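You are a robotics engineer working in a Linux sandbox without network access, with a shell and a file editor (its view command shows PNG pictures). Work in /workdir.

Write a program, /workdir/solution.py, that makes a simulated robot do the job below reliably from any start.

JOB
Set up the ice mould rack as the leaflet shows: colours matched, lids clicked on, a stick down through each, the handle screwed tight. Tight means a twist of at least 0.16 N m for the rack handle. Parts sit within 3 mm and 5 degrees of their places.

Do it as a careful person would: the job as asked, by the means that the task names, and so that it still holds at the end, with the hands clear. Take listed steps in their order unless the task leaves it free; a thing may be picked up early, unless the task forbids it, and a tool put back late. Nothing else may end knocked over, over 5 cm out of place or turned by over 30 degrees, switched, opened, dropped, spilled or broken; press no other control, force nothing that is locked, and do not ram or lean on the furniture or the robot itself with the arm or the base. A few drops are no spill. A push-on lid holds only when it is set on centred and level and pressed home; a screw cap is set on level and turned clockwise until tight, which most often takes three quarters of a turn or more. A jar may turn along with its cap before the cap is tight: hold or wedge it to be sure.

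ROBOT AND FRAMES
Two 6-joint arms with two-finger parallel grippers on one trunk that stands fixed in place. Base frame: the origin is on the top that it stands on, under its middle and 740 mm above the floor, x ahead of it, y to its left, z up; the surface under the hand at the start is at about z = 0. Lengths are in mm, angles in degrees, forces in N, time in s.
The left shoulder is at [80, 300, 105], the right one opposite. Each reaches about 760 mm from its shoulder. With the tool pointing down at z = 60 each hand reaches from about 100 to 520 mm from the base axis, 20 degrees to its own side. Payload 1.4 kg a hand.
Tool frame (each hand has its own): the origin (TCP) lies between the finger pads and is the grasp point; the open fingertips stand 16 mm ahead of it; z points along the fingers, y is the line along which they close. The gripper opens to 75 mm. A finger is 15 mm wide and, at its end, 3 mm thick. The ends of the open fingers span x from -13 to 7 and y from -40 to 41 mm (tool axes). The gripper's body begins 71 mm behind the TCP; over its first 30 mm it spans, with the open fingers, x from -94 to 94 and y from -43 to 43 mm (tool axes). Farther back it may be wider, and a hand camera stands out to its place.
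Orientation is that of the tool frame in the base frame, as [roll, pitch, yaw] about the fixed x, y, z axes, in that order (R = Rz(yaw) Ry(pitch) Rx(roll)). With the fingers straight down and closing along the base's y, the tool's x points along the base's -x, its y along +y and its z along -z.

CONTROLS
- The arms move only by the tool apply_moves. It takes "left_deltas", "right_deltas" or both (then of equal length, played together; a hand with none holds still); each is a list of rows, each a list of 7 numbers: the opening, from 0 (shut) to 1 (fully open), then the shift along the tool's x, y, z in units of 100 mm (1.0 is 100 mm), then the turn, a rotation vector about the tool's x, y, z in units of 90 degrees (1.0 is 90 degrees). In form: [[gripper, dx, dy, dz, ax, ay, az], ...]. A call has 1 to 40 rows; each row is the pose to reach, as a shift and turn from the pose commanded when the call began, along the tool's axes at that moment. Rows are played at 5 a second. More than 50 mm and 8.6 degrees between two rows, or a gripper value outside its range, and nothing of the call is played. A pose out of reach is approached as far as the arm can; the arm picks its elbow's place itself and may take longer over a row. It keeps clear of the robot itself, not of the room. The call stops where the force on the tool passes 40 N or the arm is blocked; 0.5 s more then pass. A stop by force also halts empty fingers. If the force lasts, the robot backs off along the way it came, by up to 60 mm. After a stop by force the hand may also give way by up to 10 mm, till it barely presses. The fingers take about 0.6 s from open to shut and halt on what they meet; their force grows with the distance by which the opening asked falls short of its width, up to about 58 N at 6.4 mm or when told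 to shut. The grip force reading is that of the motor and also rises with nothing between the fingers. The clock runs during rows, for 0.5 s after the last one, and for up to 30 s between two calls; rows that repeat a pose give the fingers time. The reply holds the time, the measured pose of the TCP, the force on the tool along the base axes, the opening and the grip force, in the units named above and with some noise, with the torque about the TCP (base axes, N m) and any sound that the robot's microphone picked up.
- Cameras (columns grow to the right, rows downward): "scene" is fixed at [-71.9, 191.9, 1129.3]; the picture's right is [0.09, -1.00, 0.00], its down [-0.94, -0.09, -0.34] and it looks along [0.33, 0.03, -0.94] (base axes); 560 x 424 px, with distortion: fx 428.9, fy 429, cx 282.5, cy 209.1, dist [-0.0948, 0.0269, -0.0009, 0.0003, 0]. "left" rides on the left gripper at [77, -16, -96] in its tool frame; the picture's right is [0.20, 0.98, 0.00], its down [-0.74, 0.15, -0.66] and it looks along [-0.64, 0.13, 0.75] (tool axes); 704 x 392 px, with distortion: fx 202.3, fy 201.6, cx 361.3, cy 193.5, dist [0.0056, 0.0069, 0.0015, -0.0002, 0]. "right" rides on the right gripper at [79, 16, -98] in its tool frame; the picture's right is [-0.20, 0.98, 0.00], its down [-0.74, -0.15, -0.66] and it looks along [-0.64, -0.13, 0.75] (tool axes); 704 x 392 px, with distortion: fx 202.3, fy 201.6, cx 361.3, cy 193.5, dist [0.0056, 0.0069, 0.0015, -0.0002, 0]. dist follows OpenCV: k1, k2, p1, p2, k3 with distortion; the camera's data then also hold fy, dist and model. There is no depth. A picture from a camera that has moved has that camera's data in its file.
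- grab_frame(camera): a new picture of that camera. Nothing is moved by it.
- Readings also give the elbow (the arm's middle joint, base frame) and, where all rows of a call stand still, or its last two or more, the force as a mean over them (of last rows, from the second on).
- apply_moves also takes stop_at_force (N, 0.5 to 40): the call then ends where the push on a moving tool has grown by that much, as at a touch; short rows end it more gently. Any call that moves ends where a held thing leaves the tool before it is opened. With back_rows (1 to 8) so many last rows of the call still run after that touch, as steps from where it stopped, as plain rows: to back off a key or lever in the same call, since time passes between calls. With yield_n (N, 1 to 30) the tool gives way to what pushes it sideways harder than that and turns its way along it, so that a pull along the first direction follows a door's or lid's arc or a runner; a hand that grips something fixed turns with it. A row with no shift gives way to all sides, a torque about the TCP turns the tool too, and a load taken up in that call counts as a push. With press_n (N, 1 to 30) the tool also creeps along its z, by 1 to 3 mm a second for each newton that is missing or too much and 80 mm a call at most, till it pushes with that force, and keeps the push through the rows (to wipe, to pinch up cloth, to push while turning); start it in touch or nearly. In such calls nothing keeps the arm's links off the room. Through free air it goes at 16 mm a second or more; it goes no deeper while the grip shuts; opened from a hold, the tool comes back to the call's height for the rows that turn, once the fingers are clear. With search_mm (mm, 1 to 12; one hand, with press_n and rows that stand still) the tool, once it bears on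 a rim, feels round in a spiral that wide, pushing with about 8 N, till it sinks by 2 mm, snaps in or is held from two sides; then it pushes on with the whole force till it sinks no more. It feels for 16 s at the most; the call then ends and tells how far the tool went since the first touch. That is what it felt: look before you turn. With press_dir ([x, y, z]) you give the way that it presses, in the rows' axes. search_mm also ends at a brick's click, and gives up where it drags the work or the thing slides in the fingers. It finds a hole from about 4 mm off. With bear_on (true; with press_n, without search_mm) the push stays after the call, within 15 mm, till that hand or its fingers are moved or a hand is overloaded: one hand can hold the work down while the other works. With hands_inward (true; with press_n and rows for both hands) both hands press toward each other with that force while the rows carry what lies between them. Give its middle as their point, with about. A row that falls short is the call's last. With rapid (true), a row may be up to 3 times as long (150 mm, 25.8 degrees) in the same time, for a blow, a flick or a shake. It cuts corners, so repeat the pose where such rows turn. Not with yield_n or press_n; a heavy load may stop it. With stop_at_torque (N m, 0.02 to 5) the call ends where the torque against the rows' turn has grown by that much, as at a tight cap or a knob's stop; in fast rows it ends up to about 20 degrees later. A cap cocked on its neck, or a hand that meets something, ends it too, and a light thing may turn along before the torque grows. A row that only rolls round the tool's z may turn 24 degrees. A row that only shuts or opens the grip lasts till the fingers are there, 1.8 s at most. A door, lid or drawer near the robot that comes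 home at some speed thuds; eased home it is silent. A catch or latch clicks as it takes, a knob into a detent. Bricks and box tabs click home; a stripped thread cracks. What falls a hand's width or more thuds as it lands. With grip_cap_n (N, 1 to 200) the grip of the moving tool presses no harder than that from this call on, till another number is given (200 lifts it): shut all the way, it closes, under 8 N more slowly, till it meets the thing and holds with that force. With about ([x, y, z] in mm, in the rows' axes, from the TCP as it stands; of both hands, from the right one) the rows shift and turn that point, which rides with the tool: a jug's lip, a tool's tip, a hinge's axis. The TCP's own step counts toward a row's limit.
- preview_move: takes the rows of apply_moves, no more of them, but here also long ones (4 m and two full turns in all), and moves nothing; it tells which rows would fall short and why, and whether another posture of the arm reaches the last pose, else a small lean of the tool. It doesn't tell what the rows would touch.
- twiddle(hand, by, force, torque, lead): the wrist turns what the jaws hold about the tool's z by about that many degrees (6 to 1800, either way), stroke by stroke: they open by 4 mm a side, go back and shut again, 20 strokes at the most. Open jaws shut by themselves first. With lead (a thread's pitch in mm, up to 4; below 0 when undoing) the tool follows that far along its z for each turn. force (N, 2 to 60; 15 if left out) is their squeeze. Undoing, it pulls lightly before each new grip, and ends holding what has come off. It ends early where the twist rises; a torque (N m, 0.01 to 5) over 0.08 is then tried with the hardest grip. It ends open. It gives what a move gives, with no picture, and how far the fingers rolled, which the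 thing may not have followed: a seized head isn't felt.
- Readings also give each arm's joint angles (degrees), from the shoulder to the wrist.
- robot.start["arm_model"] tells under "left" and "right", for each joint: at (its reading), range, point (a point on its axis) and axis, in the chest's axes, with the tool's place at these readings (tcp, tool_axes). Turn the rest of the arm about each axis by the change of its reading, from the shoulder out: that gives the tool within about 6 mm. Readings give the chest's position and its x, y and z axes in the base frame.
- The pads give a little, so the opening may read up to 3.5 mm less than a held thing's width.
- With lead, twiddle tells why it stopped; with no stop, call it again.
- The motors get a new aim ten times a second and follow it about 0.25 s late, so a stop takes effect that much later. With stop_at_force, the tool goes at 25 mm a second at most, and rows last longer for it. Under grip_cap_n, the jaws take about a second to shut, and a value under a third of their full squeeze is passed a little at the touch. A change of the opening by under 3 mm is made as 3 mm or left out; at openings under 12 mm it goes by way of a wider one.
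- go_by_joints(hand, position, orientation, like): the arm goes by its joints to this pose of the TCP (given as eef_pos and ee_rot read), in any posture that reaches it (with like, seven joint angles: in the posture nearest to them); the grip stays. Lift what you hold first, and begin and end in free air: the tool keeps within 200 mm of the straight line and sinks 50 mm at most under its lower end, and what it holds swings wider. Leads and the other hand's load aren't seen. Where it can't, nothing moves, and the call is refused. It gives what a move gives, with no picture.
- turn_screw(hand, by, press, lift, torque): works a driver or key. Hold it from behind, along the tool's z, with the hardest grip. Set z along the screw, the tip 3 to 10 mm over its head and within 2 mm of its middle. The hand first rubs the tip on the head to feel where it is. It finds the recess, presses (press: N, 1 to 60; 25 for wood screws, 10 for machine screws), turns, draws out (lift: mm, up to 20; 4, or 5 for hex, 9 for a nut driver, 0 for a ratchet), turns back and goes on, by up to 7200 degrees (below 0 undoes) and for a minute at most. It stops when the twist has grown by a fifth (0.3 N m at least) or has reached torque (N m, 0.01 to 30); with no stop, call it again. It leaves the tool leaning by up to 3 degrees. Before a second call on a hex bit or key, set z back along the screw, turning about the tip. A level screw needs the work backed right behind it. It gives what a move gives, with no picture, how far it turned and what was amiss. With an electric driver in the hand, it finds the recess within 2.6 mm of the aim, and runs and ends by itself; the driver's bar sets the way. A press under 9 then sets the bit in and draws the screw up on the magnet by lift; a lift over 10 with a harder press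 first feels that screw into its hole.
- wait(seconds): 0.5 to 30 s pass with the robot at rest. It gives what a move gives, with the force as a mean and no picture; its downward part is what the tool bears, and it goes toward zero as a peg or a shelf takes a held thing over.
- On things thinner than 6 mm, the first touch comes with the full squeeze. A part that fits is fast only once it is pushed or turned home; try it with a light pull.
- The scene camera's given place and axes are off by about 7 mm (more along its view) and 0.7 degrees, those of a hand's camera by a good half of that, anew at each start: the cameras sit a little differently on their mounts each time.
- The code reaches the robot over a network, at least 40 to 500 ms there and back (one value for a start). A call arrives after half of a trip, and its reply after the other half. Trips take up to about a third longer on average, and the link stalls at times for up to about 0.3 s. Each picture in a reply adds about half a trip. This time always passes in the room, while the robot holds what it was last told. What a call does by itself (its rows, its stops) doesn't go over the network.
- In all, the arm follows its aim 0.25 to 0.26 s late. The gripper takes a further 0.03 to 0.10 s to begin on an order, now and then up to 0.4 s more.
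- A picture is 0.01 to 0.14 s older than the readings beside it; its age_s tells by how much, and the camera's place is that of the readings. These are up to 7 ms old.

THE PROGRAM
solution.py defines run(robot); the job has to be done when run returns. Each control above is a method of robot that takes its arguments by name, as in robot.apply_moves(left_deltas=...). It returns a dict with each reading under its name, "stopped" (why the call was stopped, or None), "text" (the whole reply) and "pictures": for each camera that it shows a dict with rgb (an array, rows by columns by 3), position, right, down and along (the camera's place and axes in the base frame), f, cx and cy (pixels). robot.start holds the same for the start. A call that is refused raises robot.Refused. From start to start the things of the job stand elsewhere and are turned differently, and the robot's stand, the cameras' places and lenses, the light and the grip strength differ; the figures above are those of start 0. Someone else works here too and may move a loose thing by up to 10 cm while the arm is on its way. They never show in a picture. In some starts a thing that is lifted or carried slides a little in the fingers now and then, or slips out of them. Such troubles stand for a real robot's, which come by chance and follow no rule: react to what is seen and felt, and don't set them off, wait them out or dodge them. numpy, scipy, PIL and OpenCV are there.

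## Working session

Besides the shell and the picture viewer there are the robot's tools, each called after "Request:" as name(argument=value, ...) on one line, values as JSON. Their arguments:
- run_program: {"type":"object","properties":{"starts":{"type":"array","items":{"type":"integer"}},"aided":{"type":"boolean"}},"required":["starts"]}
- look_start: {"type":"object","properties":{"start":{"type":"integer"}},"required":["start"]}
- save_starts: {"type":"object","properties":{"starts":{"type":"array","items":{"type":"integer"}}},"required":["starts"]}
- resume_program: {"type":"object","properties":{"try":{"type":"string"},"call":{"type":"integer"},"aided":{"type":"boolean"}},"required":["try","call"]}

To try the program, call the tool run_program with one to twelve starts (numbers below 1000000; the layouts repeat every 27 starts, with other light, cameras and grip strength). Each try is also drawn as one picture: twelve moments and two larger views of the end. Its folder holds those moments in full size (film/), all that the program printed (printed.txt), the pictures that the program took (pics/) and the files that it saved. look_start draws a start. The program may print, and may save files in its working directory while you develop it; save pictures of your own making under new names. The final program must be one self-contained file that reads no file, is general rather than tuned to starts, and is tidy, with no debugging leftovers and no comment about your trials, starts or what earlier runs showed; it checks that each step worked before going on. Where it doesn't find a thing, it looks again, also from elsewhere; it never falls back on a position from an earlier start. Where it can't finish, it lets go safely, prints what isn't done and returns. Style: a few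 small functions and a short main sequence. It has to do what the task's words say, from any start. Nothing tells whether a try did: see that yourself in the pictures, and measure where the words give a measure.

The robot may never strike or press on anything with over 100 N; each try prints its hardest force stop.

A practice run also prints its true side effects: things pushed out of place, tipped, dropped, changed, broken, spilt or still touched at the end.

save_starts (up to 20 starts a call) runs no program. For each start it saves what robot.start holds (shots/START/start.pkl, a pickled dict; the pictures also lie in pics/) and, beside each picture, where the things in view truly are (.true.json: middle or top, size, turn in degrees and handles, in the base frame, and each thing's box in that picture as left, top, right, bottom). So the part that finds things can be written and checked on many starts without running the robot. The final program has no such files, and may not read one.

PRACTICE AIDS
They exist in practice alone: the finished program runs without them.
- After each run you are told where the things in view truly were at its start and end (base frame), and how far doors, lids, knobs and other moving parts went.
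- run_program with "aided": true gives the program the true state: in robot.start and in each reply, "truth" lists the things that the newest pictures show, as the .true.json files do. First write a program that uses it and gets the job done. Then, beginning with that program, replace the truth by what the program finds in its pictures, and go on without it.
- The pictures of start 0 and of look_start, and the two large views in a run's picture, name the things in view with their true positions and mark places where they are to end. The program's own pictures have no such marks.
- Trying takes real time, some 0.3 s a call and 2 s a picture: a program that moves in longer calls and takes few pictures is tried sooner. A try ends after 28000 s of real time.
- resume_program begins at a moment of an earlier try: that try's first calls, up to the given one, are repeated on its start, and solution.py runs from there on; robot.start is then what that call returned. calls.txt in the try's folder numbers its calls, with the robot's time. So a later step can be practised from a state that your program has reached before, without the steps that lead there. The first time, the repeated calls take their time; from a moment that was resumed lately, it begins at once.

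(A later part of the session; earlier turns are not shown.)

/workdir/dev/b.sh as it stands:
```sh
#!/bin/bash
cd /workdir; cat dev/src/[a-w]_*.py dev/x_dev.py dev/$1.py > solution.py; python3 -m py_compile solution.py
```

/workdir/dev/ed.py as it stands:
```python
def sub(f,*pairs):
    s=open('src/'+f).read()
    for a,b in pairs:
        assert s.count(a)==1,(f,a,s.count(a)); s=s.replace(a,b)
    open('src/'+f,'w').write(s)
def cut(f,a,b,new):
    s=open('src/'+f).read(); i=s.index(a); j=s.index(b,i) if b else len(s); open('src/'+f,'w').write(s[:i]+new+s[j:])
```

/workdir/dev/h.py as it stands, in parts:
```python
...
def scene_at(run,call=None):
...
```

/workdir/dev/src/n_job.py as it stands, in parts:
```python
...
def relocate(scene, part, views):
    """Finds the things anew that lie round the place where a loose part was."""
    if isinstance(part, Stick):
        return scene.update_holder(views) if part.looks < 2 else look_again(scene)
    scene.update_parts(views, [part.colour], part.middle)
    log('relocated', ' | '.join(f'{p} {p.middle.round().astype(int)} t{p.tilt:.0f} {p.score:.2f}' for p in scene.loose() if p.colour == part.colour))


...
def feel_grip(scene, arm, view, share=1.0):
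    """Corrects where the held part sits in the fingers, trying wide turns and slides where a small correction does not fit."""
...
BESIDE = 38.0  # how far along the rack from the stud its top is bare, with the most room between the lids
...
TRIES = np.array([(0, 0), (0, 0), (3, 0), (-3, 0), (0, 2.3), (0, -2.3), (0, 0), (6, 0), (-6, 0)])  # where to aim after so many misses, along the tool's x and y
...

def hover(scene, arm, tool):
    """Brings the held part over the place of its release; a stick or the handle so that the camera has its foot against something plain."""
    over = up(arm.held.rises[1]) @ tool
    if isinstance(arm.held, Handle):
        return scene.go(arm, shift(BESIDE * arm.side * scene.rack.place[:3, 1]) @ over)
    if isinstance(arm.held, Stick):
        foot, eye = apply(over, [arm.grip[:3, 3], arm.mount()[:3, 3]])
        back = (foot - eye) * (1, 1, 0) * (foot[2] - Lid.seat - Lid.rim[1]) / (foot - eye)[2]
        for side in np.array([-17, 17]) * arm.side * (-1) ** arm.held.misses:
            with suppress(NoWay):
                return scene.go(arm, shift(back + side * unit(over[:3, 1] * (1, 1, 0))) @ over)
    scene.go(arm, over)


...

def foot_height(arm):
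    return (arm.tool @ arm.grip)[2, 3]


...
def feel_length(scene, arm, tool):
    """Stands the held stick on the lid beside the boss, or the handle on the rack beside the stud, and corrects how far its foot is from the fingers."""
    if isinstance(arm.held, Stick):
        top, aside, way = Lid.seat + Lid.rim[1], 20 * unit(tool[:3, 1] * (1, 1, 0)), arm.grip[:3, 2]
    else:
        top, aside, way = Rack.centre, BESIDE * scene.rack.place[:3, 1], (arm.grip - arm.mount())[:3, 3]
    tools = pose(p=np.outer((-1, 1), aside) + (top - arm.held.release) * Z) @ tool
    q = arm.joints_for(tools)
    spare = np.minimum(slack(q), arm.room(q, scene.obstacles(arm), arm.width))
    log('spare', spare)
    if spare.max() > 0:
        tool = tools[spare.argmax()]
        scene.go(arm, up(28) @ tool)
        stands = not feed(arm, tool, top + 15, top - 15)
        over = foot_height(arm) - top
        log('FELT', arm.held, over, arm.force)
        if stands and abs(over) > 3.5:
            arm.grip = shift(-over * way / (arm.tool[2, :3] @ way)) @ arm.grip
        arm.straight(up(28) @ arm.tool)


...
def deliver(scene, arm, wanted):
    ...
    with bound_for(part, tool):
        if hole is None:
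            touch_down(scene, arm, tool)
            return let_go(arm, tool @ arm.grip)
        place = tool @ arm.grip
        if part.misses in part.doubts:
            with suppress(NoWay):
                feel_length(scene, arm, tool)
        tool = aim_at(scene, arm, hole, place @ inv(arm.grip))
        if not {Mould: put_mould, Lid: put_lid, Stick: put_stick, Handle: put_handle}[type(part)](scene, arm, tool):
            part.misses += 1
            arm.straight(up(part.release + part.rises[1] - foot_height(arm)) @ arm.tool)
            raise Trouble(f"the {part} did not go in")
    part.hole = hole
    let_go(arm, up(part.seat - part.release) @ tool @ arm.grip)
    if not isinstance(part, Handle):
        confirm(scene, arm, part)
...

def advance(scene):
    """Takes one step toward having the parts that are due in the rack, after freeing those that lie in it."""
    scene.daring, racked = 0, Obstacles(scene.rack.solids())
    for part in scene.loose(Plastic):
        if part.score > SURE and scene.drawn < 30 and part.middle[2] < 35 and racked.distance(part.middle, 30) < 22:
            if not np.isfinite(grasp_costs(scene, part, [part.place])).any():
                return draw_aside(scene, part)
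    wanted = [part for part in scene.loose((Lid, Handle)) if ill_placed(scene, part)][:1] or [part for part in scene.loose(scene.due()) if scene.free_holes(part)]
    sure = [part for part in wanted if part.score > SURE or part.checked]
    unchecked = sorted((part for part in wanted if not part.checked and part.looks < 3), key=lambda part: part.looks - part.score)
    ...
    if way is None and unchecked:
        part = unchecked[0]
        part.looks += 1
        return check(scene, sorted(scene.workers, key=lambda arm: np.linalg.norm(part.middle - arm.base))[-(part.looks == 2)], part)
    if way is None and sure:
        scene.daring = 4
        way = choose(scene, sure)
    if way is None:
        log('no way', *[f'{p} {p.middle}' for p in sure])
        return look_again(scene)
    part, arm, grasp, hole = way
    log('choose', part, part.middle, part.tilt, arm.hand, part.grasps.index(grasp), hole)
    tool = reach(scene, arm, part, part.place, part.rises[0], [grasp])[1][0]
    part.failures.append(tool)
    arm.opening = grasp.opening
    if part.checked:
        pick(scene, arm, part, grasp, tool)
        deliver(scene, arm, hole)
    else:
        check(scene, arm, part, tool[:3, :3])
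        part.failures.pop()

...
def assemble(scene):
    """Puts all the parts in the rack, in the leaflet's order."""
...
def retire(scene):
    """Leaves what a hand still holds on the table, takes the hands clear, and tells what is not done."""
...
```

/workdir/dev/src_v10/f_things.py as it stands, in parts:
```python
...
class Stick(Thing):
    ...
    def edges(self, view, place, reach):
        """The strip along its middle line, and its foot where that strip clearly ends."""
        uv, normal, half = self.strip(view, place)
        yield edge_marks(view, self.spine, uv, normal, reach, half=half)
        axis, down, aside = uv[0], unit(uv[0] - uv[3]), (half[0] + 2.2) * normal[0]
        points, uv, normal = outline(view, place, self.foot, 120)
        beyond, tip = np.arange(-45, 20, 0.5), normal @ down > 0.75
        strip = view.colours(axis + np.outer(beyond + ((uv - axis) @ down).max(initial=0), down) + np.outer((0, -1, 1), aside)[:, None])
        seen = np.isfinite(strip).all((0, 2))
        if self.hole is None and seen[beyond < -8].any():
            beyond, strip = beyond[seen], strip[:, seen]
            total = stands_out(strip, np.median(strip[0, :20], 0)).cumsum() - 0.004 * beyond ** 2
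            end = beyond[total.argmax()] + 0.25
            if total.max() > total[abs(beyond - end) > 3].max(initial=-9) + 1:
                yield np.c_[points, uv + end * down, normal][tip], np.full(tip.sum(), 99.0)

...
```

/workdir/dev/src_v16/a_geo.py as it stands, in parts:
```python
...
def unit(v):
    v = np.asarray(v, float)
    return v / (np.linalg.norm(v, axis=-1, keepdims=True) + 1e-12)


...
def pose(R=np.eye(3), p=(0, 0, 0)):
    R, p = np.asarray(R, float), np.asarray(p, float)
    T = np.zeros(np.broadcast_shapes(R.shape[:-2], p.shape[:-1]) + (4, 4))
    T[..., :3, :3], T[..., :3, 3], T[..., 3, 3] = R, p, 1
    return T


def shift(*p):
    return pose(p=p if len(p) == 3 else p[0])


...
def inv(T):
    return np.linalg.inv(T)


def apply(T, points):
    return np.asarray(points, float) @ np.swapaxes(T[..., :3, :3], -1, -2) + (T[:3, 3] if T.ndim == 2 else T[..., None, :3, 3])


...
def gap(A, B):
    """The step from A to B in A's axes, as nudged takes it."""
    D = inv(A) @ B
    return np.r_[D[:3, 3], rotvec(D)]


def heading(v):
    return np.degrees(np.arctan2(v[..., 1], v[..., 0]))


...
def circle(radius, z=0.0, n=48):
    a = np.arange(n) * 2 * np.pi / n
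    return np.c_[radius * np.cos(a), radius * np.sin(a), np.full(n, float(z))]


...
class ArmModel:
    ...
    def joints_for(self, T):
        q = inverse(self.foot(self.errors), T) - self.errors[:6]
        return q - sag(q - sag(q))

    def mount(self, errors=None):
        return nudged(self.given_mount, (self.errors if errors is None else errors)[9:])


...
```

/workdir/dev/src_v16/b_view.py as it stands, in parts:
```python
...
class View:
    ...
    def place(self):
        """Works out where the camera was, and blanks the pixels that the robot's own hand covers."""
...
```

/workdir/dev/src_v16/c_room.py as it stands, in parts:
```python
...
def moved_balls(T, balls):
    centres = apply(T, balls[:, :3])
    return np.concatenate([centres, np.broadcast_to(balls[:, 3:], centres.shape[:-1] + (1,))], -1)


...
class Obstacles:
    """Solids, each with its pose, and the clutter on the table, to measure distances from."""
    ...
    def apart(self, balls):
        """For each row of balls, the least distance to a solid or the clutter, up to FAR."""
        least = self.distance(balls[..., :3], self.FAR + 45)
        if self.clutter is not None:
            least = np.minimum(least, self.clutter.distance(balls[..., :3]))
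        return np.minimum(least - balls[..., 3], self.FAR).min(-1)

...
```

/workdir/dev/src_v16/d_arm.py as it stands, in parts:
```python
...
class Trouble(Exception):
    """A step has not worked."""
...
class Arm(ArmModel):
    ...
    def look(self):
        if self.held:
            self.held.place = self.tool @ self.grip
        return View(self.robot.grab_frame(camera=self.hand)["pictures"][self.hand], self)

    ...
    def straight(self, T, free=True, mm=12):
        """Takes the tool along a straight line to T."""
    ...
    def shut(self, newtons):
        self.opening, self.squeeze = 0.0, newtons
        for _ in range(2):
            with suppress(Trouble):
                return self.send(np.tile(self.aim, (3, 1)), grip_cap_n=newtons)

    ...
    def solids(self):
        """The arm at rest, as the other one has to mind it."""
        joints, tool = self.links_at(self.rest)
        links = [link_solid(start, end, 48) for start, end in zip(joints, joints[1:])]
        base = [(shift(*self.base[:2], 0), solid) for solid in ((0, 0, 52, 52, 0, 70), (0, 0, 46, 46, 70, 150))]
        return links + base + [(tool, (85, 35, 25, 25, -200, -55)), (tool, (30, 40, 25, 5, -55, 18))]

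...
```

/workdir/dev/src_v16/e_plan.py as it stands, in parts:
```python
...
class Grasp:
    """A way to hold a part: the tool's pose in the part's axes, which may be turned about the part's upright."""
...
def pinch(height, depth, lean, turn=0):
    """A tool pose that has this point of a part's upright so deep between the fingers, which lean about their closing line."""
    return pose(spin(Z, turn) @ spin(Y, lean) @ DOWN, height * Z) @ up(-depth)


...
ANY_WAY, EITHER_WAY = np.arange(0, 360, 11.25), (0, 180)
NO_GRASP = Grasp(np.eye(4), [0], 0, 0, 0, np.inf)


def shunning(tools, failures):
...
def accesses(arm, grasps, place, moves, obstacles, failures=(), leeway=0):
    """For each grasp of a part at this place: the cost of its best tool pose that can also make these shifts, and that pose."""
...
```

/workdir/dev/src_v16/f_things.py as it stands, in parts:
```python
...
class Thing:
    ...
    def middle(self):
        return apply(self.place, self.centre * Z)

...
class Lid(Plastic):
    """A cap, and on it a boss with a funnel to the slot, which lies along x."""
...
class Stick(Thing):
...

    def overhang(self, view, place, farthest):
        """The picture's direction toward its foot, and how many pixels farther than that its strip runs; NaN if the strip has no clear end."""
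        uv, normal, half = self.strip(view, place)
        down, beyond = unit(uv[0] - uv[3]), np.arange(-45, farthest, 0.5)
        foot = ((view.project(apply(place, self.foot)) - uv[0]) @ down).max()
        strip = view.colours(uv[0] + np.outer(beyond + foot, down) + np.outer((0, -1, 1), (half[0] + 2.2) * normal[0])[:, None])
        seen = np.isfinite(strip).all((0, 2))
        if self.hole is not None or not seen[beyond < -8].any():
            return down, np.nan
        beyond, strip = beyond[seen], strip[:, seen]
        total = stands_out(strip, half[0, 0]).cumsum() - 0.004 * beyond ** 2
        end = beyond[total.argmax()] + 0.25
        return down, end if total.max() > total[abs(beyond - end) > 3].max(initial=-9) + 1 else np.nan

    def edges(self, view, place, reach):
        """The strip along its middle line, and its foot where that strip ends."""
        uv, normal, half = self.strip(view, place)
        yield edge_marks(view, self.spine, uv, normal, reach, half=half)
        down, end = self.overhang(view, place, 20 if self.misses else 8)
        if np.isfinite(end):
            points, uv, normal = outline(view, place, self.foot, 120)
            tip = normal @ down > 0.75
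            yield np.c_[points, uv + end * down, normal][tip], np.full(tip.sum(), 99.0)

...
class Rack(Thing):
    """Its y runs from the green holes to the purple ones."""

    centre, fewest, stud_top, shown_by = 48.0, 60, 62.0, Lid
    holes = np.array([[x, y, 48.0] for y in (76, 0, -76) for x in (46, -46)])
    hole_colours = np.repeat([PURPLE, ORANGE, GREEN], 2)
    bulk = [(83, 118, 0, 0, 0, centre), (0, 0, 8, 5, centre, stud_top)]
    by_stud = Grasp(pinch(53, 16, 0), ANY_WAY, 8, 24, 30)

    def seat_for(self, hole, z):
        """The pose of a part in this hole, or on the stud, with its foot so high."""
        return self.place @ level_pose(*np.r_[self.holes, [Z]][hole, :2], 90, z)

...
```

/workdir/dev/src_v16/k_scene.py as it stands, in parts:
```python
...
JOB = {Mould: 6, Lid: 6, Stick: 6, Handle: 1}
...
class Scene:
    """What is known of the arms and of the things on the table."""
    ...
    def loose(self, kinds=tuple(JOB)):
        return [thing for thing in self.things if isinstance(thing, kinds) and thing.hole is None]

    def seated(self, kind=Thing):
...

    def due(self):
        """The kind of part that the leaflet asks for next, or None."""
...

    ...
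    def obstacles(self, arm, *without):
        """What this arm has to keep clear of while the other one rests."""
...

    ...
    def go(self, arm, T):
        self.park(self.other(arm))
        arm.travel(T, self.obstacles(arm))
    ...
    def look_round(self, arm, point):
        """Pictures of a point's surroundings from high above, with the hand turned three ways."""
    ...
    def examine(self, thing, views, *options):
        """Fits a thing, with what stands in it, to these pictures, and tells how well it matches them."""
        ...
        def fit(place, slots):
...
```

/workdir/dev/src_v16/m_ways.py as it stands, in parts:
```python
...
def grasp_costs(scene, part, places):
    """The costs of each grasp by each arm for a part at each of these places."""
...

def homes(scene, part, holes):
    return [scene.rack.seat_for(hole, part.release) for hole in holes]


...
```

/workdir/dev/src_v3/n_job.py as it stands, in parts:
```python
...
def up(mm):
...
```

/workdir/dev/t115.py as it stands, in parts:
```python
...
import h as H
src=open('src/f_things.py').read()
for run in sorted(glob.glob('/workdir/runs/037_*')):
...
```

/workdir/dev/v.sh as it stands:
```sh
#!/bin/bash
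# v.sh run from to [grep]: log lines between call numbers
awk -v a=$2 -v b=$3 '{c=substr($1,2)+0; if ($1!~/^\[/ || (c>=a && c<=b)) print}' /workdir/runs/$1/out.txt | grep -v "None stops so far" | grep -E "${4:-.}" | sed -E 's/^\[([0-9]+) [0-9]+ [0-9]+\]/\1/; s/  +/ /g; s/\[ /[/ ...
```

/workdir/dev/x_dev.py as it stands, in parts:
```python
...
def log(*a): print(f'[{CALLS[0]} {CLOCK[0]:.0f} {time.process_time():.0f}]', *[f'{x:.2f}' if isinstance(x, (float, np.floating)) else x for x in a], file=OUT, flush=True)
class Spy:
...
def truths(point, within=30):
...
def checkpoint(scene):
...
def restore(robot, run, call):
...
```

View /workdir/dev/a.png

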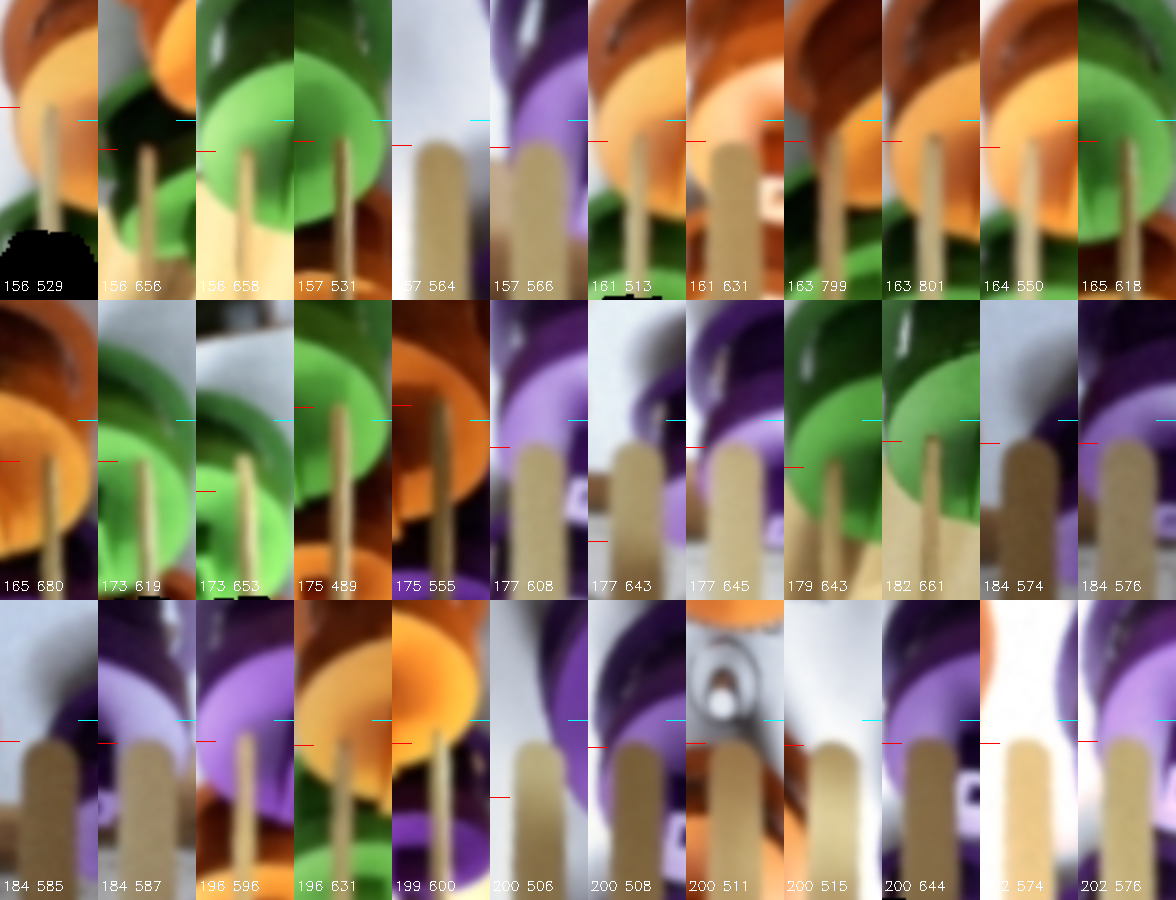

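```bash
cd /workdir/dev; cat > /tmp/e.py <<'E'
from ed import *
cut('n_job.py','def hover(','def foot_height(','''def hover(scene, arm, tool, sign):
    """Brings the held part over the place of its release; a stick or the handle so that the camera has its foot against something plain."""
    over = up(arm.held.rises[1]) @ tool
    if isinstance(arm.held, Handle):
        return scene.go(arm, shift(BESIDE * arm.side * scene.rack.place[:3, 1]) @ over)
    if isinstance(arm.held, Stick):
        foot, eye = apply(over, [arm.grip[:3, 3], arm.mount()[:3, 3]])
        back = (foot - eye) * (1, 1, 0) * (foot[2] - Lid.seat - Lid.rim[1]) / (foot - eye)[2]
        for side in np.array([-17, 17]) * arm.side * sign:
            with suppress(NoWay):
                return scene.go(arm, shift(back + side * unit(over[:3, 1] * (1, 1, 0))) @ over)
    scene.go(arm, over)


def look_over(scene, arm, tool):
    """Looks at the held part over its place, and corrects the grip. A marked turn of a stick has to show against two backgrounds."""
    part, grip, fits = arm.held, arm.grip, []
    while not fits or isinstance(part, Stick) and len(fits) < 2 and fits[0][0] > 2.5:
        arm.grip = grip
        hover(scene, arm, tool, (-1) ** (part.misses + len(fits)))
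        feel_grip(scene, arm, view := arm.look(), 0.4 if isinstance(part, Handle) else 1)
        fits.append((np.linalg.norm(gap(grip, arm.grip)[3:]), arm.grip))
    turn, arm.grip = min(fits, key=lambda fit: fit[0])
    if isinstance(part, Stick) and turn > 5 and not part.misses:  # to the camera, a slide looks like a turn
        arm.grip, part.misses = grip, 1
        raise Trouble("the stick may have slid in the fingers")
    if turn > 8:
        raise Trouble(f"the {part} has turned in the fingers")
    return view


def aim_at(scene, arm, hole, place):
    """Brings the held part over a hole, looks at both, and gives the tool's pose for the part's release there."""
    part, turned, tool = arm.held, scene.rack.place[:3, :3].T @ place[:3, :3], place @ inv(arm.grip)
    view = look_over(scene, arm, tool)
    old = scene.rack.place  # dbg
    score = scene.examine(scene.rack, [view], [3, 3, 0.01, 0.01, 0.01, 0.7], (4, 3, 2))
    log('rack near', gap(old, scene.rack.place), score)
    if score < 0.3:
        raise Trouble("the rack is not where it was")
    spot = scene.rack.seat_for(hole, part.release)[:3, 3]
    if isinstance(part, Stick):
        lid = scene.seated(Lid)[hole]
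        if scene.examine(lid, [view], [1.5, 1.5, 0.3, 1, 1, 0.01], (4, 3, 2)) > 0.4:
            log('slot', apply(lid.place, lid.height * Z) - spot, lid.tilt)
            spot[:2] = apply(lid.place, lid.height * Z)[:2]
    log('truly', part.middle, truths(part.middle))
    return pose(scene.rack.place[:3, :3] @ turned, spot + TRIES[part.misses % len(TRIES)] @ unit(tool[:3, :2].T * (1, 1, 0))) @ inv(arm.grip)


''')
sub('n_job.py',('tool = aim_at(scene, arm, hole, place @ inv(arm.grip))','tool = aim_at(scene, arm, hole, place)'),
('top, aside, way = Rack.centre, BESIDE','top, aside, way = Rack.plate, BESIDE'))
sub('f_things.py',('centre, fewest, stud_top, shown_by = 48.0, 60, 62.0, Lid','centre, fewest, plate, stud_top, shown_by = 48.0, 60, 43.5, 62.0, Lid'),
('self.overhang(view, place, 20 if self.misses else 8)','self.overhang(view, place)'),
('def overhang(self, view, place, farthest):','def overhang(self, view, place):'),
('np.arange(-45, farthest, 0.5)','np.arange(-45, 20, 0.5)'))
E
PYTHONPATH=. python3 /tmp/e.py; ./b.sh e0; cat src/h_table.py src/c_room.py
```

```text
class Table:
    """A map of the table: where its wood is bare, where boards lie, and how high the rest is."""

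    CELL, CORNER, SIZE, LEVELS = 10, np.array([-150, -850, 4]), (90, 175), 8

    def __init__(self, views):
        self.points = self.CORNER + self.CELL * grid(*map(range, (*self.SIZE, self.LEVELS)))
        wood, seen = np.zeros((2, *self.points.shape[:-1]))
        pale = np.zeros(self.SIZE)
        for view in views:
            near = np.linalg.norm(self.points[:, :, 0] - view.eye, axis=-1) < 600
            rgb = view.at(self.points[near])
            woody = view.woodiness(rgb)
            wood[near] += woody > 0.5
            seen[near] += np.isfinite(woody)
            pale[near] += view.tint(rgb[:, 0], PALE) > 0.5
        self.seen = seen[..., 0] > 0
        self.taken = np.cumprod((wood < 2) & (wood < 0.3 * seen), -1) > 0
        self.bare = self.seen & ~self.taken[..., 0]
        self.board = ndimage.median_filter(pale > 0.5 * wood[..., 0], 3)
        self.field = None

    def share_bare(self, points):
        cells = (points - self.CORNER)[..., :2] / self.CELL
        return ndimage.map_coordinates(np.float32(self.bare), np.moveaxis(cells, -1, 0), order=1).mean(-1)

    def flat(self, points):
        """Whether the table is bare and of one height under these points."""
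        cells = tuple(np.round((points - self.CORNER)[:, :2] / self.CELL).astype(int).T)
        return self.bare[cells].all() and len(set(self.board[cells])) == 1

    def leaflet(self, views, rack):
        """The leaflet as a solid. It is white at its sides, and leans back from a straight foot that faces the rack from behind it."""
        front, behind = (grid(depths, range(-165, 166, 15), [0]).reshape(-1, 3) for depths in ((-25, -8), (8, 25, 45)))
        feet = pose(spin(Z, np.arange(-20, 21, 2))[:, None], rack[:3, 3] + grid(range(110, 380, 5), range(-160, 161, 20), [0]).reshape(-1, 3))
        score = self.share_bare(apply(feet, front)) - self.share_bare(apply(feet, behind))
        sheet = feet[np.unravel_index(score.argmax(), score.shape)] @ pose(spin(Y, 13))
        across = np.arange(-350, 351, 5)
        grey = np.concatenate([greyness(view.at(apply(sheet, grid([0], across, (20, 45, 70))[0]))) for view in views], 1)
        grey = np.nansum(grey, 1) / (np.isfinite(grey).sum(1) + 1)
        middle = max(range(-110, 111, 5), key=lambda middle: grey @ np.interp(abs(across - middle), [170, 190, 205, 215, 240], [0.2, 1, 1, -1, 0]))
        return sheet @ shift(8, middle, 0), (8, 213, 0, 0, 0, 330)

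    def forget(self, known):
        """Leaves out of the clutter what stands at or near these obstacles."""
        self.taken[known.distance(self.points[:, :, 1], 40) < 32] = False
        clutter = self.taken & self.taken[..., 1:2]
        self.field = (ndimage.distance_transform_edt(~np.pad(clutter, ((0, 0), (0, 0), (0, 9)))) - 0.5) * self.CELL

    def distance(self, points):
        """How far each point is from the clutter."""
        cells = np.clip(np.round((points - self.CORNER) / self.CELL), 0, np.array(self.field.shape) - 1).astype(int)
        return self.field[cells[..., 0], cells[..., 1], cells[..., 2]]

    def spots(self, known, radius):
        """Flat bare spots this wide that are clear of the known obstacles, the roomiest first and well apart."""
        room = np.maximum(*(ndimage.distance_transform_edt(self.bare & (self.board == board)) for board in (True, False))) * self.CELL
        room = np.minimum(room, known.distance(self.points[:, :, 1], 90) - 15)
        chosen = []
        for cell in sorted(map(tuple, np.argwhere(room > radius)), key=lambda cell: -room[cell]):
            spot = np.r_[self.points[cell][0, :2], BOARD * self.board[cell]]
            if all(np.linalg.norm(spot - other) > 65 for other in chosen):
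                chosen.append(spot)
        return chosen


# ---------------------------------------------------------------- what stands in the way

# A solid is a box with rounded upright edges, given in the axes of the thing that it belongs to:
# half its length, half its width, the rounding's radius at its foot and at its top, its foot and its top.
MAST = [(shift(0, 0, 0), solid) for solid in ((0, 0, 52, 52, 0, 60), (0, 0, 30, 30, 60, 260), (0, 0, 55, 55, 260, 900))]
BOARD = 8.0  # the thickness of the boards on the table


def beads(*knots, count):
    """Balls (x, y, z, radius) evenly along each stretch between these."""
    return np.vstack([np.linspace(a, b, count, endpoint=False) for a, b in zip(knots, knots[1:])] + [knots[-1:]])


FINGER = np.vstack([beads((tip, 1.5, 14.5, 1.5), (waist, 4, -7, 4), (root, 14, -55, 13), count=4)
                    for tip, waist, root in ((3.5, 3, -4), (0.5, -6, -18), (-2.5, -15, -32), (-5.5, -24, -46))]
                   + [beads((-62, 15, -64, 15), (-80, 15, -64, 15), count=1)])
BODY = np.vstack([beads((-79, y, -79, 21), (-13, y, -79, 21), count=3) for y in (-32, -11, 11, 32)]
                 + [beads((-44, 0, -110, 36), (-44, 0, -180, 38), count=3), [(-84, 0, -112, 28)]])
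CAMERA = beads((86, 17, -106, 32), (60, 14, -130, 20), (-5, 0, -135, 20), count=2)


# The hand as the robot sees it when it stops it short of the arm's own base and upper arm: three balls on a finger, and the rest.
GUARD = np.array([(1, 2, 5, 27), (-4, 15, -60, 33), (-43, 1, -58, 46),
                  (91, -16, -110, 29), (83, -30, -110, 28), (-27, 2, -79, 61), (-49, -1, -173, 53), (38, -9, -114, 24)], float)


def moved_balls(T, balls):
    centres = apply(T, balls[:, :3])
    return np.concatenate([centres, np.broadcast_to(balls[:, 3:], centres.shape[:-1] + (1,))], -1)


def link_solid(start, end, radius):
    along = unit(end - start)
    across = unit(np.cross(along, (0.3, 0.5, 0.8)))
    return pose(np.c_[across, np.cross(along, across), along], start), (0, 0, radius, radius, -0.7 * radius, np.linalg.norm(end - start) + 0.7 * radius)


class Obstacles:
    """Solids, each with its pose, and the clutter on the table, to measure distances from."""

    FAR = 30.0

    def __init__(self, solids, clutter=None):
        self.places, self.sizes = (np.array(column, float) for column in zip(*solids))
        self.middles = self.places[:, :3, 3] + self.places[:, :3, 2] * self.sizes[:, 4:].mean(1, keepdims=True)
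        halves = np.c_[self.sizes[:, :2] + self.sizes[:, 2:4].max(1, keepdims=True), np.diff(self.sizes[:, 4:]) / 2]
        self.bounds = (abs(self.places[:, :3, :3]) @ halves[..., None])[..., 0]
        self.clutter = clutter

    def distance(self, points, within):
        """How far each point is from the nearest solid, where that is within so far."""
        flat = points.reshape(-1, 3)
        least = np.full(len(flat), float(within))
        near = (self.middles + self.bounds > flat.min(0, initial=9999) - within) & (self.middles - self.bounds < flat.max(0, initial=-9999) + within)
        for n in np.flatnonzero(near.all(1)):
            half_x, half_y, low_radius, top_radius, low, top = self.sizes[n]
            x, y, z = self.places[n, :3, :3].T @ (flat - self.places[n, :3, 3]).T
            x, y, beyond = np.maximum(abs(x) - half_x, 0), np.maximum(abs(y) - half_y, 0), np.maximum(low - z, z - top)
            aside = np.sqrt(x * x + y * y) - low_radius - (top_radius - low_radius) * ramp(z, low, top)
            least = np.minimum(least, np.where((aside > 0) & (beyond > 0), np.sqrt(aside ** 2 + beyond ** 2), np.maximum(aside, beyond)))
        return least.reshape(points.shape[:-1])

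    def apart(self, balls):
        """For each row of balls, the least distance to a solid or the clutter, up to FAR."""
        least = self.distance(balls[..., :3], self.FAR + 45)
        if self.clutter is not None:
            least = np.minimum(least, self.clutter.distance(balls[..., :3]))
        return np.minimum(least - balls[..., 3], self.FAR).min(-1)

    def clearance(self, balls):
        """The same with the table, on which the hand's thick parts also keep clear of a board."""
        heights, radii = balls[..., 2], balls[..., 3]
        return np.minimum(self.apart(balls), (heights - np.minimum(2 * radii - 3, BOARD) - radii).min(-1))

    def hide(self, points, eye):
        """Which of the points a solid hides from the eye, or nearly."""
        depths = np.r_[5:60:4, 60:170:7]
        rays = points[:, None] + unit(eye - points)[:, None] * depths[:, None]
        return (self.distance(rays, 4) < np.minimum(depths / 5, 3)).any(1)
```

```bash
cd /workdir/dev; cat > /tmp/e.py <<'E'
from ed import *
sub('h_table.py',('''    def flat(self, points):
        """Whether the table is bare and of one height under these points."""
        cells = tuple(np.round((points - self.CORNER)[:, :2] / self.CELL).astype(int).T)
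        return self.bare[cells].all() and len(set(self.board[cells])) == 1
''','''    def cells(self, points):
        return tuple(np.moveaxis(np.clip(np.round((points[..., :2] - self.CORNER[:2]) / self.CELL), 0, np.subtract(self.SIZE, 1)).astype(int), -1, 0))

    def flat(self, points):
        """Whether the table is bare and of one height under these points."""
        return self.bare[self.cells(points)].all() and len(set(self.board[self.cells(points)])) == 1
'''))
sub('m_ways.py',('''def homes(''','''def pushes(scene, part):
    """The shifts along the table that nothing hinders, and that take a part to where it can be gripped."""
    around = Obstacles(scene.solids(part) + [solid for arm in scene.arms for solid in arm.solids()[3:5]], scene.table)
    for way in circle(1, n=12):
        places = pose(p=np.outer(range(0, 91, 15), way)) @ part.place
        balls = moved_balls(places, part.balls)
        rooms, boards = around.apart(balls), scene.table.board[scene.table.cells(balls)].any(1)
        free = np.cumprod((rooms >= min(rooms[0] - 1, 3)) & (boards <= boards[0]))
        yield from (15 * n * way for n in (3, 6) if free[n] and np.isfinite(grasp_costs(scene, part, [places[n]])).any())


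def plan_shove(scene, part):
    """The arm, the tool's pose behind a part, and the shift with which the shut fingers best push it free; or None."""
    corners, ways = apply(part.place, np.vstack(part.pieces)), []
    for push in pushes(scene, part):
        after, moved = copy(scene), copy(part)
        moved.place, after.things = shift(push) @ part.place, [moved if thing is part else thing for thing in scene.things]
        behind = np.r_[part.middle[:2], min(part.middle[2] - 3, corners[:, 2].min() + 15)] - unit(push) * (((part.middle - corners) @ unit(push)).max() + 10)
        moves = [0 * Z, 45 * Z, push / 2, push, push + 20 * Z, push + 45 * Z]
        for arm in scene.workers:
            costs, tools = accesses(arm, FINGERTIPS, shift(behind), moves, after.obstacles(arm), part.failures)
            ways.append((costs.min() - np.linalg.norm(push) / 45, arm, tools[costs.argmin()], push + 10 * unit(push)))
    return min((way for way in ways if np.isfinite(way[0])), key=lambda way: way[0], default=(0, None))[1:]


def homes('''))
sub('e_plan.py',('''NO_GRASP = Grasp(np.eye(4), [0], 0, 0, 0, np.inf)
''','''NO_GRASP = Grasp(np.eye(4), [0], 0, 0, 0, np.inf)
FINGERTIPS = [Grasp(pinch(0, 16, lean), ANY_WAY, 0, 0, 10, abs(lean) / 20) for lean in range(-60, 61, 10)]  # for pushing
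'''))
E
PYTHONPATH=. python3 /tmp/e.py; cat > t147.py <<'E'
from h import *
sc=scene_at('045_start207',300)
p=[t for t in sc.loose(Mould) if t.score>.6][0]; print(p,p.middle,p.tilt,heading(p.place[:3,2]))
t=time.time(); print([x.round() for x in pushes(sc,p)],time.time()-t)
w=plan_shove(sc,p); print(w,time.time()-t); print(w[0].joints_for(w[1]))
E
python3 t147.py
```

```text
orange mould [ 88.88 421.98  24.83] 83.07206373443707 158.43962473707438
[array([45.,  0.,  0.]), array([90.,  0.,  0.]), array([39., 22.,  0.]), array([78., 45.,  0.]), array([23., 39.,  0.]), array([45., 78.,  0.]), array([ 0., 45.,  0.]), array([ 0., 90.,  0.]), array([-22.,  39.,   0.]), array([-45.,  78.,   0.]), array([-39.,  22.,   0.]), array([-78.,  45.,   0.]), array([-90.,   0.,   0.]), array([ 39., -23.,   0.])] 0.6553728580474854
(<h.Arm object at 0x7f31ed4ec440>, array([[  0.36,  -0.92,   0.13,  37.1 ],
       [ -0.87,  -0.38,  -0.32, 427.04],
       [  0.34,   0.  ,  -0.94,  32.91],
       [  0.  ,   0.  ,   0.  ,   1.  ]]), array([100.,   0.,   0.])) 2.4920923709869385
[106.43   2.73 130.58  66.02  -1.99  -5.5 ]
```

```bash
cd /workdir/dev; cat > /tmp/e.py <<'E'
from ed import *
sub('m_ways.py',('''            ways.append((costs.min() - np.linalg.norm(push) / 45, arm, tools[costs.argmin()], push + 10 * unit(push)))
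    return min((way for way in ways if np.isfinite(way[0])), key=lambda way: way[0], default=(0, None))[1:]
''','''            if np.isfinite(costs.min()):
                ways.append((costs.min() - np.linalg.norm(push) / 45, arm, tools[costs.argmin()], push))
    return min(ways, key=lambda way: way[0])[1:] if ways else None
'''))
sub('n_job.py',('''def advance(scene):
''','''def shove(scene, part, arm, tool, push):
    """Pushes a part along the table with the shut fingers, and looks where it has got to."""
    log('shove', part, part.middle, arm.hand, tool[:3, 3], push)
    part.failures.append(tool)
    arm.shut(10)
    scene.go(arm, up(45) @ tool)
    arm.straight(tool, free=False)
    part.place = shift(push) @ part.place
    arm.straight(shift(push + 8 * unit(push)) @ tool, free=False, mm=6)
    arm.straight(up(45) @ arm.tool)
    relocate(scene, part, scene.look_round(arm, part.middle))


def advance(scene):
'''),('''        log('no way', *[f'{p} {p.middle}' for p in sure])
''','''        log('no way', *[f'{p} {p.middle}' for p in sure])
        scene.daring = 0
        for part in sure:
            if not isinstance(part, Stick) and (plan := plan_shove(scene, part)):
                return shove(scene, part, *plan)
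'''))
E
PYTHONPATH=. python3 /tmp/e.py; ls ../runs/045_start207/cp2*; cat > e24.py <<'X'
def run(robot):
    robot = Spy(robot)
    scene = restore(robot, '045_start207', 244)
    JOB.pop(Lid); JOB.pop(Stick); JOB.pop(Handle)
    assemble(scene); checkpoint(scene); retire(scene)
    log('ALL DONE' if scene.due() is None else 'GAVE UP')
X
./b.sh e24
```

```text
../runs/045_start207/cp221.pkl
../runs/045_start207/cp223.pkl
../runs/045_start207/cp241.pkl
../runs/045_start207/cp244.pkl
../runs/045_start207/cp288.pkl
../runs/045_start207/cp297.pkl
```

Request:
resume_program(try="045_start207", call=244)

```text
start 207: the program ran to its end; ended at 374 s after 2 calls; force stops 0; side effects: none; picture: runs/046_start207/film.png
truly, at the start (base frame, mm): ice mould rack middle [283.0, 247.0, 31.0], turned -95.0 degrees; purple ice mould middle [323.0, 515.0, 43.0], turned -90.0 degrees; lolly stick middle [395.0, 75.0, 65.0], turned -90.0 degrees; purple ice mould middle [442.0, 343.0, 35.0], turned -178.0 degrees; lolly stick middle [395.0, 39.0, 65.0], turned -90.0 degrees; orange ice mould middle [147.0, 517.0, 21.0], turned 84.0 degrees; lolly stick middle [395.0, 3.0, 65.0], turned -90.0 degrees; orange ice mould middle [117.0, 703.0, 35.0], turned -51.0 degrees; lolly stick middle [395.0, -33.0, 65.0], turned -90.0 degrees; green ice mould middle [216.0, 432.0, 43.0], turned 47.0 degrees; lolly stick middle [395.0, -69.0, 65.0], turned -90.0 degrees; green ice mould middle [405.0, 418.0, 43.0], turned 86.0 degrees; lolly stick middle [395.0, -105.0, 65.0], turned -90.0 degrees; purple mould lid middle [183.0, -61.0, 17.0], turned 8.0 degrees; purple mould lid middle [323.0, -15.0, 21.0], turned -90.0 degrees; orange mould lid middle [435.0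, 153.0, 13.0], turned -174.0 degrees
truly, at the end (base frame, mm): ice mould rack middle [283.0, 247.0, 31.0], turned -95.0 degrees; purple ice mould middle [244.0, 327.0, 41.0], turned -118.0 degrees; lolly stick middle [395.0, 75.0, 65.0], turned -90.0 degrees; purple ice mould middle [334.0, 320.0, 41.0], turned -82.0 degrees; lolly stick middle [395.0, 39.0, 65.0], turned -90.0 degrees; orange ice mould middle [92.0, 420.0, 21.0], turned 65.0 degrees; lolly stick middle [395.0, 3.0, 65.0], turned -90.0 degrees; orange ice mould middle [329.0, 244.0, 41.0], turned -78.0 degrees; lolly stick middle [395.0, -33.0, 65.0], turned -90.0 degrees; green ice mould middle [322.0, 166.0, 41.0], turned -26.0 degrees; lolly stick middle [395.0, -69.0, 65.0], turned -90.0 degrees; green ice mould middle [231.0, 175.0, 41.0], turned -21.0 degrees; lolly stick middle [395.0, -105.0, 65.0], turned -90.0 degrees; purple mould lid middle [183.0, -61.0, 17.0], turned 8.0 degrees; purple mould lid middle [323.0, -15.0, 21.0], turned -90.0 degrees; orange mould lid middle [435.0, 153.0, 13.0], turned -174.0 degrees
Not done: 1 x mould
```

```bash
cd /workdir/dev; cat ../runs/046_start207/out.txt | cut -c1-200 | head -30
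```

```text
[244 0 1] TROUBLE CRASH Traceback (most recent call last):
  File "solution.py", line 2396, in assemble
    deliver(scene, holding[0], None) if holding else advance(scene)
                                                     ~~~~~~~^^^^^^^
  File "solution.py", line 2346, in advance
    wanted = [part for part in scene.loose((Lid, Handle)) if ill_placed(scene, part)][:1] or [part for part in scene.loose(scene.due()) if scene.free_holes(part)]
                                                             ~~~~~~~~~~^^^^^^^^^^^^^
  File "solution.py", line 1703, in ill_placed
    return all(np.isfinite(grasp_costs(one, part, [part.place])).any() == (one is scene) for one in (scene.when_due(part), scene))
                                                                                                     ~~~~~~~~~~~~~~^^^^^^
  File "solution.py", line 1442, in when_due
    for kind in list(JOB)[:list(JOB).index(type(part))]:
                           ~~~~~~~~~~~~~~~^^^^^^^^^^^^
ValueError: <class '<run_path>.Lid'> is not in list

[244 0 1] TROUBLE CRASH Traceback (most recent call last):
  File "solution.py", line 2396, in assemble
    deliver(scene, holding[0], None) if holding else advance(scene)
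                                                     ~~~~~~~^^^^^^^
  File "solution.py", line 2346, in advance
    wanted = [part for part in scene.loose((Lid, Handle)) if ill_placed(scene, part)][:1] or [part for part in scene.loose(scene.due()) if scene.free_holes(part)]
                                                             ~~~~~~~~~~^^^^^^^^^^^^^
  File "solution.py", line 1703, in ill_placed
    return all(np.isfinite(grasp_costs(one, part, [part.place])).any() == (one is scene) for one in (scene.when_due(part), scene))
                                                                                                     ~~~~~~~~~~~~~~^^^^^^
  File "solution.py", line 1442, in when_due
    for kind in list(JOB)[:list(JOB).index(type(part))]:
                           ~~~~~~~~~~~~~~~^^^^^^^^^^^^
ValueError: <class '<run_path>.Lid'> is not in list
```

```bash
cd /workdir/dev; cat > e24.py <<'X'
def run(robot):
    robot = Spy(robot)
    scene = restore(robot, '045_start207', 244)
    due = Scene.due
    Scene.due = lambda s: Mould if due(s) is Mould else None
    assemble(scene); checkpoint(scene); retire(scene)
    log('ALL DONE' if scene.due() is None else 'GAVE UP')
X
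./b.sh e24
```

```text
(no output)
```

Request:
resume_program(try="045_start207", call=244)

```text
start 207: the program ran to its end; ended at 565 s after 128 calls; force stops 0; side effects: none; picture: runs/047_start207/film.png
truly, at the start (base frame, mm): ice mould rack middle [283.0, 247.0, 31.0], turned -95.0 degrees; purple ice mould middle [323.0, 515.0, 43.0], turned -90.0 degrees; lolly stick middle [395.0, 75.0, 65.0], turned -90.0 degrees; purple ice mould middle [442.0, 343.0, 35.0], turned -178.0 degrees; lolly stick middle [395.0, 39.0, 65.0], turned -90.0 degrees; orange ice mould middle [147.0, 517.0, 21.0], turned 84.0 degrees; lolly stick middle [395.0, 3.0, 65.0], turned -90.0 degrees; orange ice mould middle [117.0, 703.0, 35.0], turned -51.0 degrees; lolly stick middle [395.0, -33.0, 65.0], turned -90.0 degrees; green ice mould middle [216.0, 432.0, 43.0], turned 47.0 degrees; lolly stick middle [395.0, -69.0, 65.0], turned -90.0 degrees; green ice mould middle [405.0, 418.0, 43.0], turned 86.0 degrees; lolly stick middle [395.0, -105.0, 65.0], turned -90.0 degrees; purple mould lid middle [183.0, -61.0, 17.0], turned 8.0 degrees; purple mould lid middle [323.0, -15.0, 21.0], turned -90.0 degrees; orange mould lid middle [435.0, 153.0, 13.0], turned -174.0 degrees
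truly, at the end (base frame, mm): ice mould rack middle [283.0, 247.0, 31.0], turned -95.0 degrees; purple ice mould middle [244.0, 327.0, 41.0], turned -118.0 degrees; lolly stick middle [395.0, 75.0, 65.0], turned -90.0 degrees; purple ice mould middle [334.0, 320.0, 41.0], turned -82.0 degrees; lolly stick middle [395.0, 39.0, 65.0], turned -90.0 degrees; orange ice mould middle [238.0, 251.0, 41.0], turned 138.0 degrees; lolly stick middle [395.0, 3.0, 65.0], turned -90.0 degrees; orange ice mould middle [329.0, 244.0, 41.0], turned -78.0 degrees; lolly stick middle [395.0, -33.0, 65.0], turned -90.0 degrees; green ice mould middle [322.0, 166.0, 41.0], turned -26.0 degrees; lolly stick middle [395.0, -69.0, 65.0], turned -90.0 degrees; green ice mould middle [231.0, 175.0, 41.0], turned -21.0 degrees; lolly stick middle [395.0, -105.0, 65.0], turned -90.0 degrees; purple mould lid middle [183.0, -61.0, 17.0], turned 8.0 degrees; purple mould lid middle [323.0, -15.0, 21.0], turned -90.0 degrees; orange mould lid middle [435.0, 153.0, 13.0], turned -174.0 degrees
Not done: 6 x lid, 6 x stick, 1 x handle
```

```bash
cd /workdir/dev; W=170 ./v.sh 047_start207 0 500 "choose|TROUBLE|deliver|touch down|no way|swept|check|relocated|>>|LOST|ALL|GAVE|barred|shove|PLACED" | tail -50; ./b.sh e0
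```

```text
244 no way orange mould [88.1 421. 25.5]
244 shove orange mould [88.1 421. 25.5] left [36.4 426.1 31.9] [90. 0. 0.]
258 relocated orange lid [323 61 17] t1 0.89 | orange lid [435 151 9] t1 0.76 | orange mould [164 394 21] t88 0.60
258 choose orange mould [164.4 394. 21.3] 88.33 left 14 None
261 check orange mould [162.1 394.5 25. ] 93.34 0.55
261 choose orange mould [162.1 394.5 25. ] 93.34 left 14 None
270 TROUBLE the orange mould was not caught
270 choose orange mould [166.6 394.8 29.5] 96.76 left 15 None
273 check orange mould [161.3 399. 26.4] 98.13 0.52
273 choose orange mould [161.3 399. 26.4] 98.13 left 15 None
281 TROUBLE the orange mould was not caught
284 check orange mould [157.3 395.1 30.5] 106.86 0.46
294 check again orange mould [156.2 393.6 35.9] 122.29 0.60
294 choose orange mould [156.2 393.6 35.9] 122.29 left 17 None
302 TROUBLE the orange mould was not caught
302 choose orange mould [158.4 395.3 33.4] 123.96 left 18 None
305 check orange mould [158.2 402.5 36.5] 124.44 0.48
315 check again orange mould [161.1 401.5 37.4] 128.77 0.33
315 relocated orange lid [323 61 17] t1 0.89 | orange lid [435 151 9] t1 0.76 | orange mould [155 404 24] t84 0.64
315 choose orange mould [155.3 403.9 23.6] 84.35 left 9 None
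318 check orange mould [155.5 403.7 23.1] 83.72 0.74
318 choose orange mould [155.5 403.7 23.1] 83.72 left 10 None
326 >> apply_moves None left hand out of reach, approached as far as the arm can: row 1 (row 1: the arm would meet the robot's body; short by 8.0 mm and 0.0 degrees)
326 TROUBLE the arm fell short
326 choose orange mould [151.7 404. 25.6] 83.90 left 14 None
329 check orange mould [154. 403.1 24.3] 83.54 0.80
329 choose orange mould [154. 403.1 24.3] 83.54 left 10 None
338 deliver orange mould None [71. 27.5 115.3 72.4 -50.9 -45.5]
343 touch down orange mould [280. 460. 8.] [-4.5 -0.7 0.6 -0.2 -0.6 0.3] [0.2 0.3 2.8]
346 choose orange mould [280. 460. 45.] 0.00 left 5 3
348 check orange mould [281.7 454.9 47.4] 0.22 0.99
348 choose orange mould [281.7 454.9 47.4] 0.22 left 5 3
356 deliver orange mould 3 [-15.3 -9.2 123.8 65.1 -0.9 1.5]
371 PLACED orange mould 3 [-1. 0.7 1.7 -0. -0.1 -0. ] 1.00 
372 ALL DONE
```

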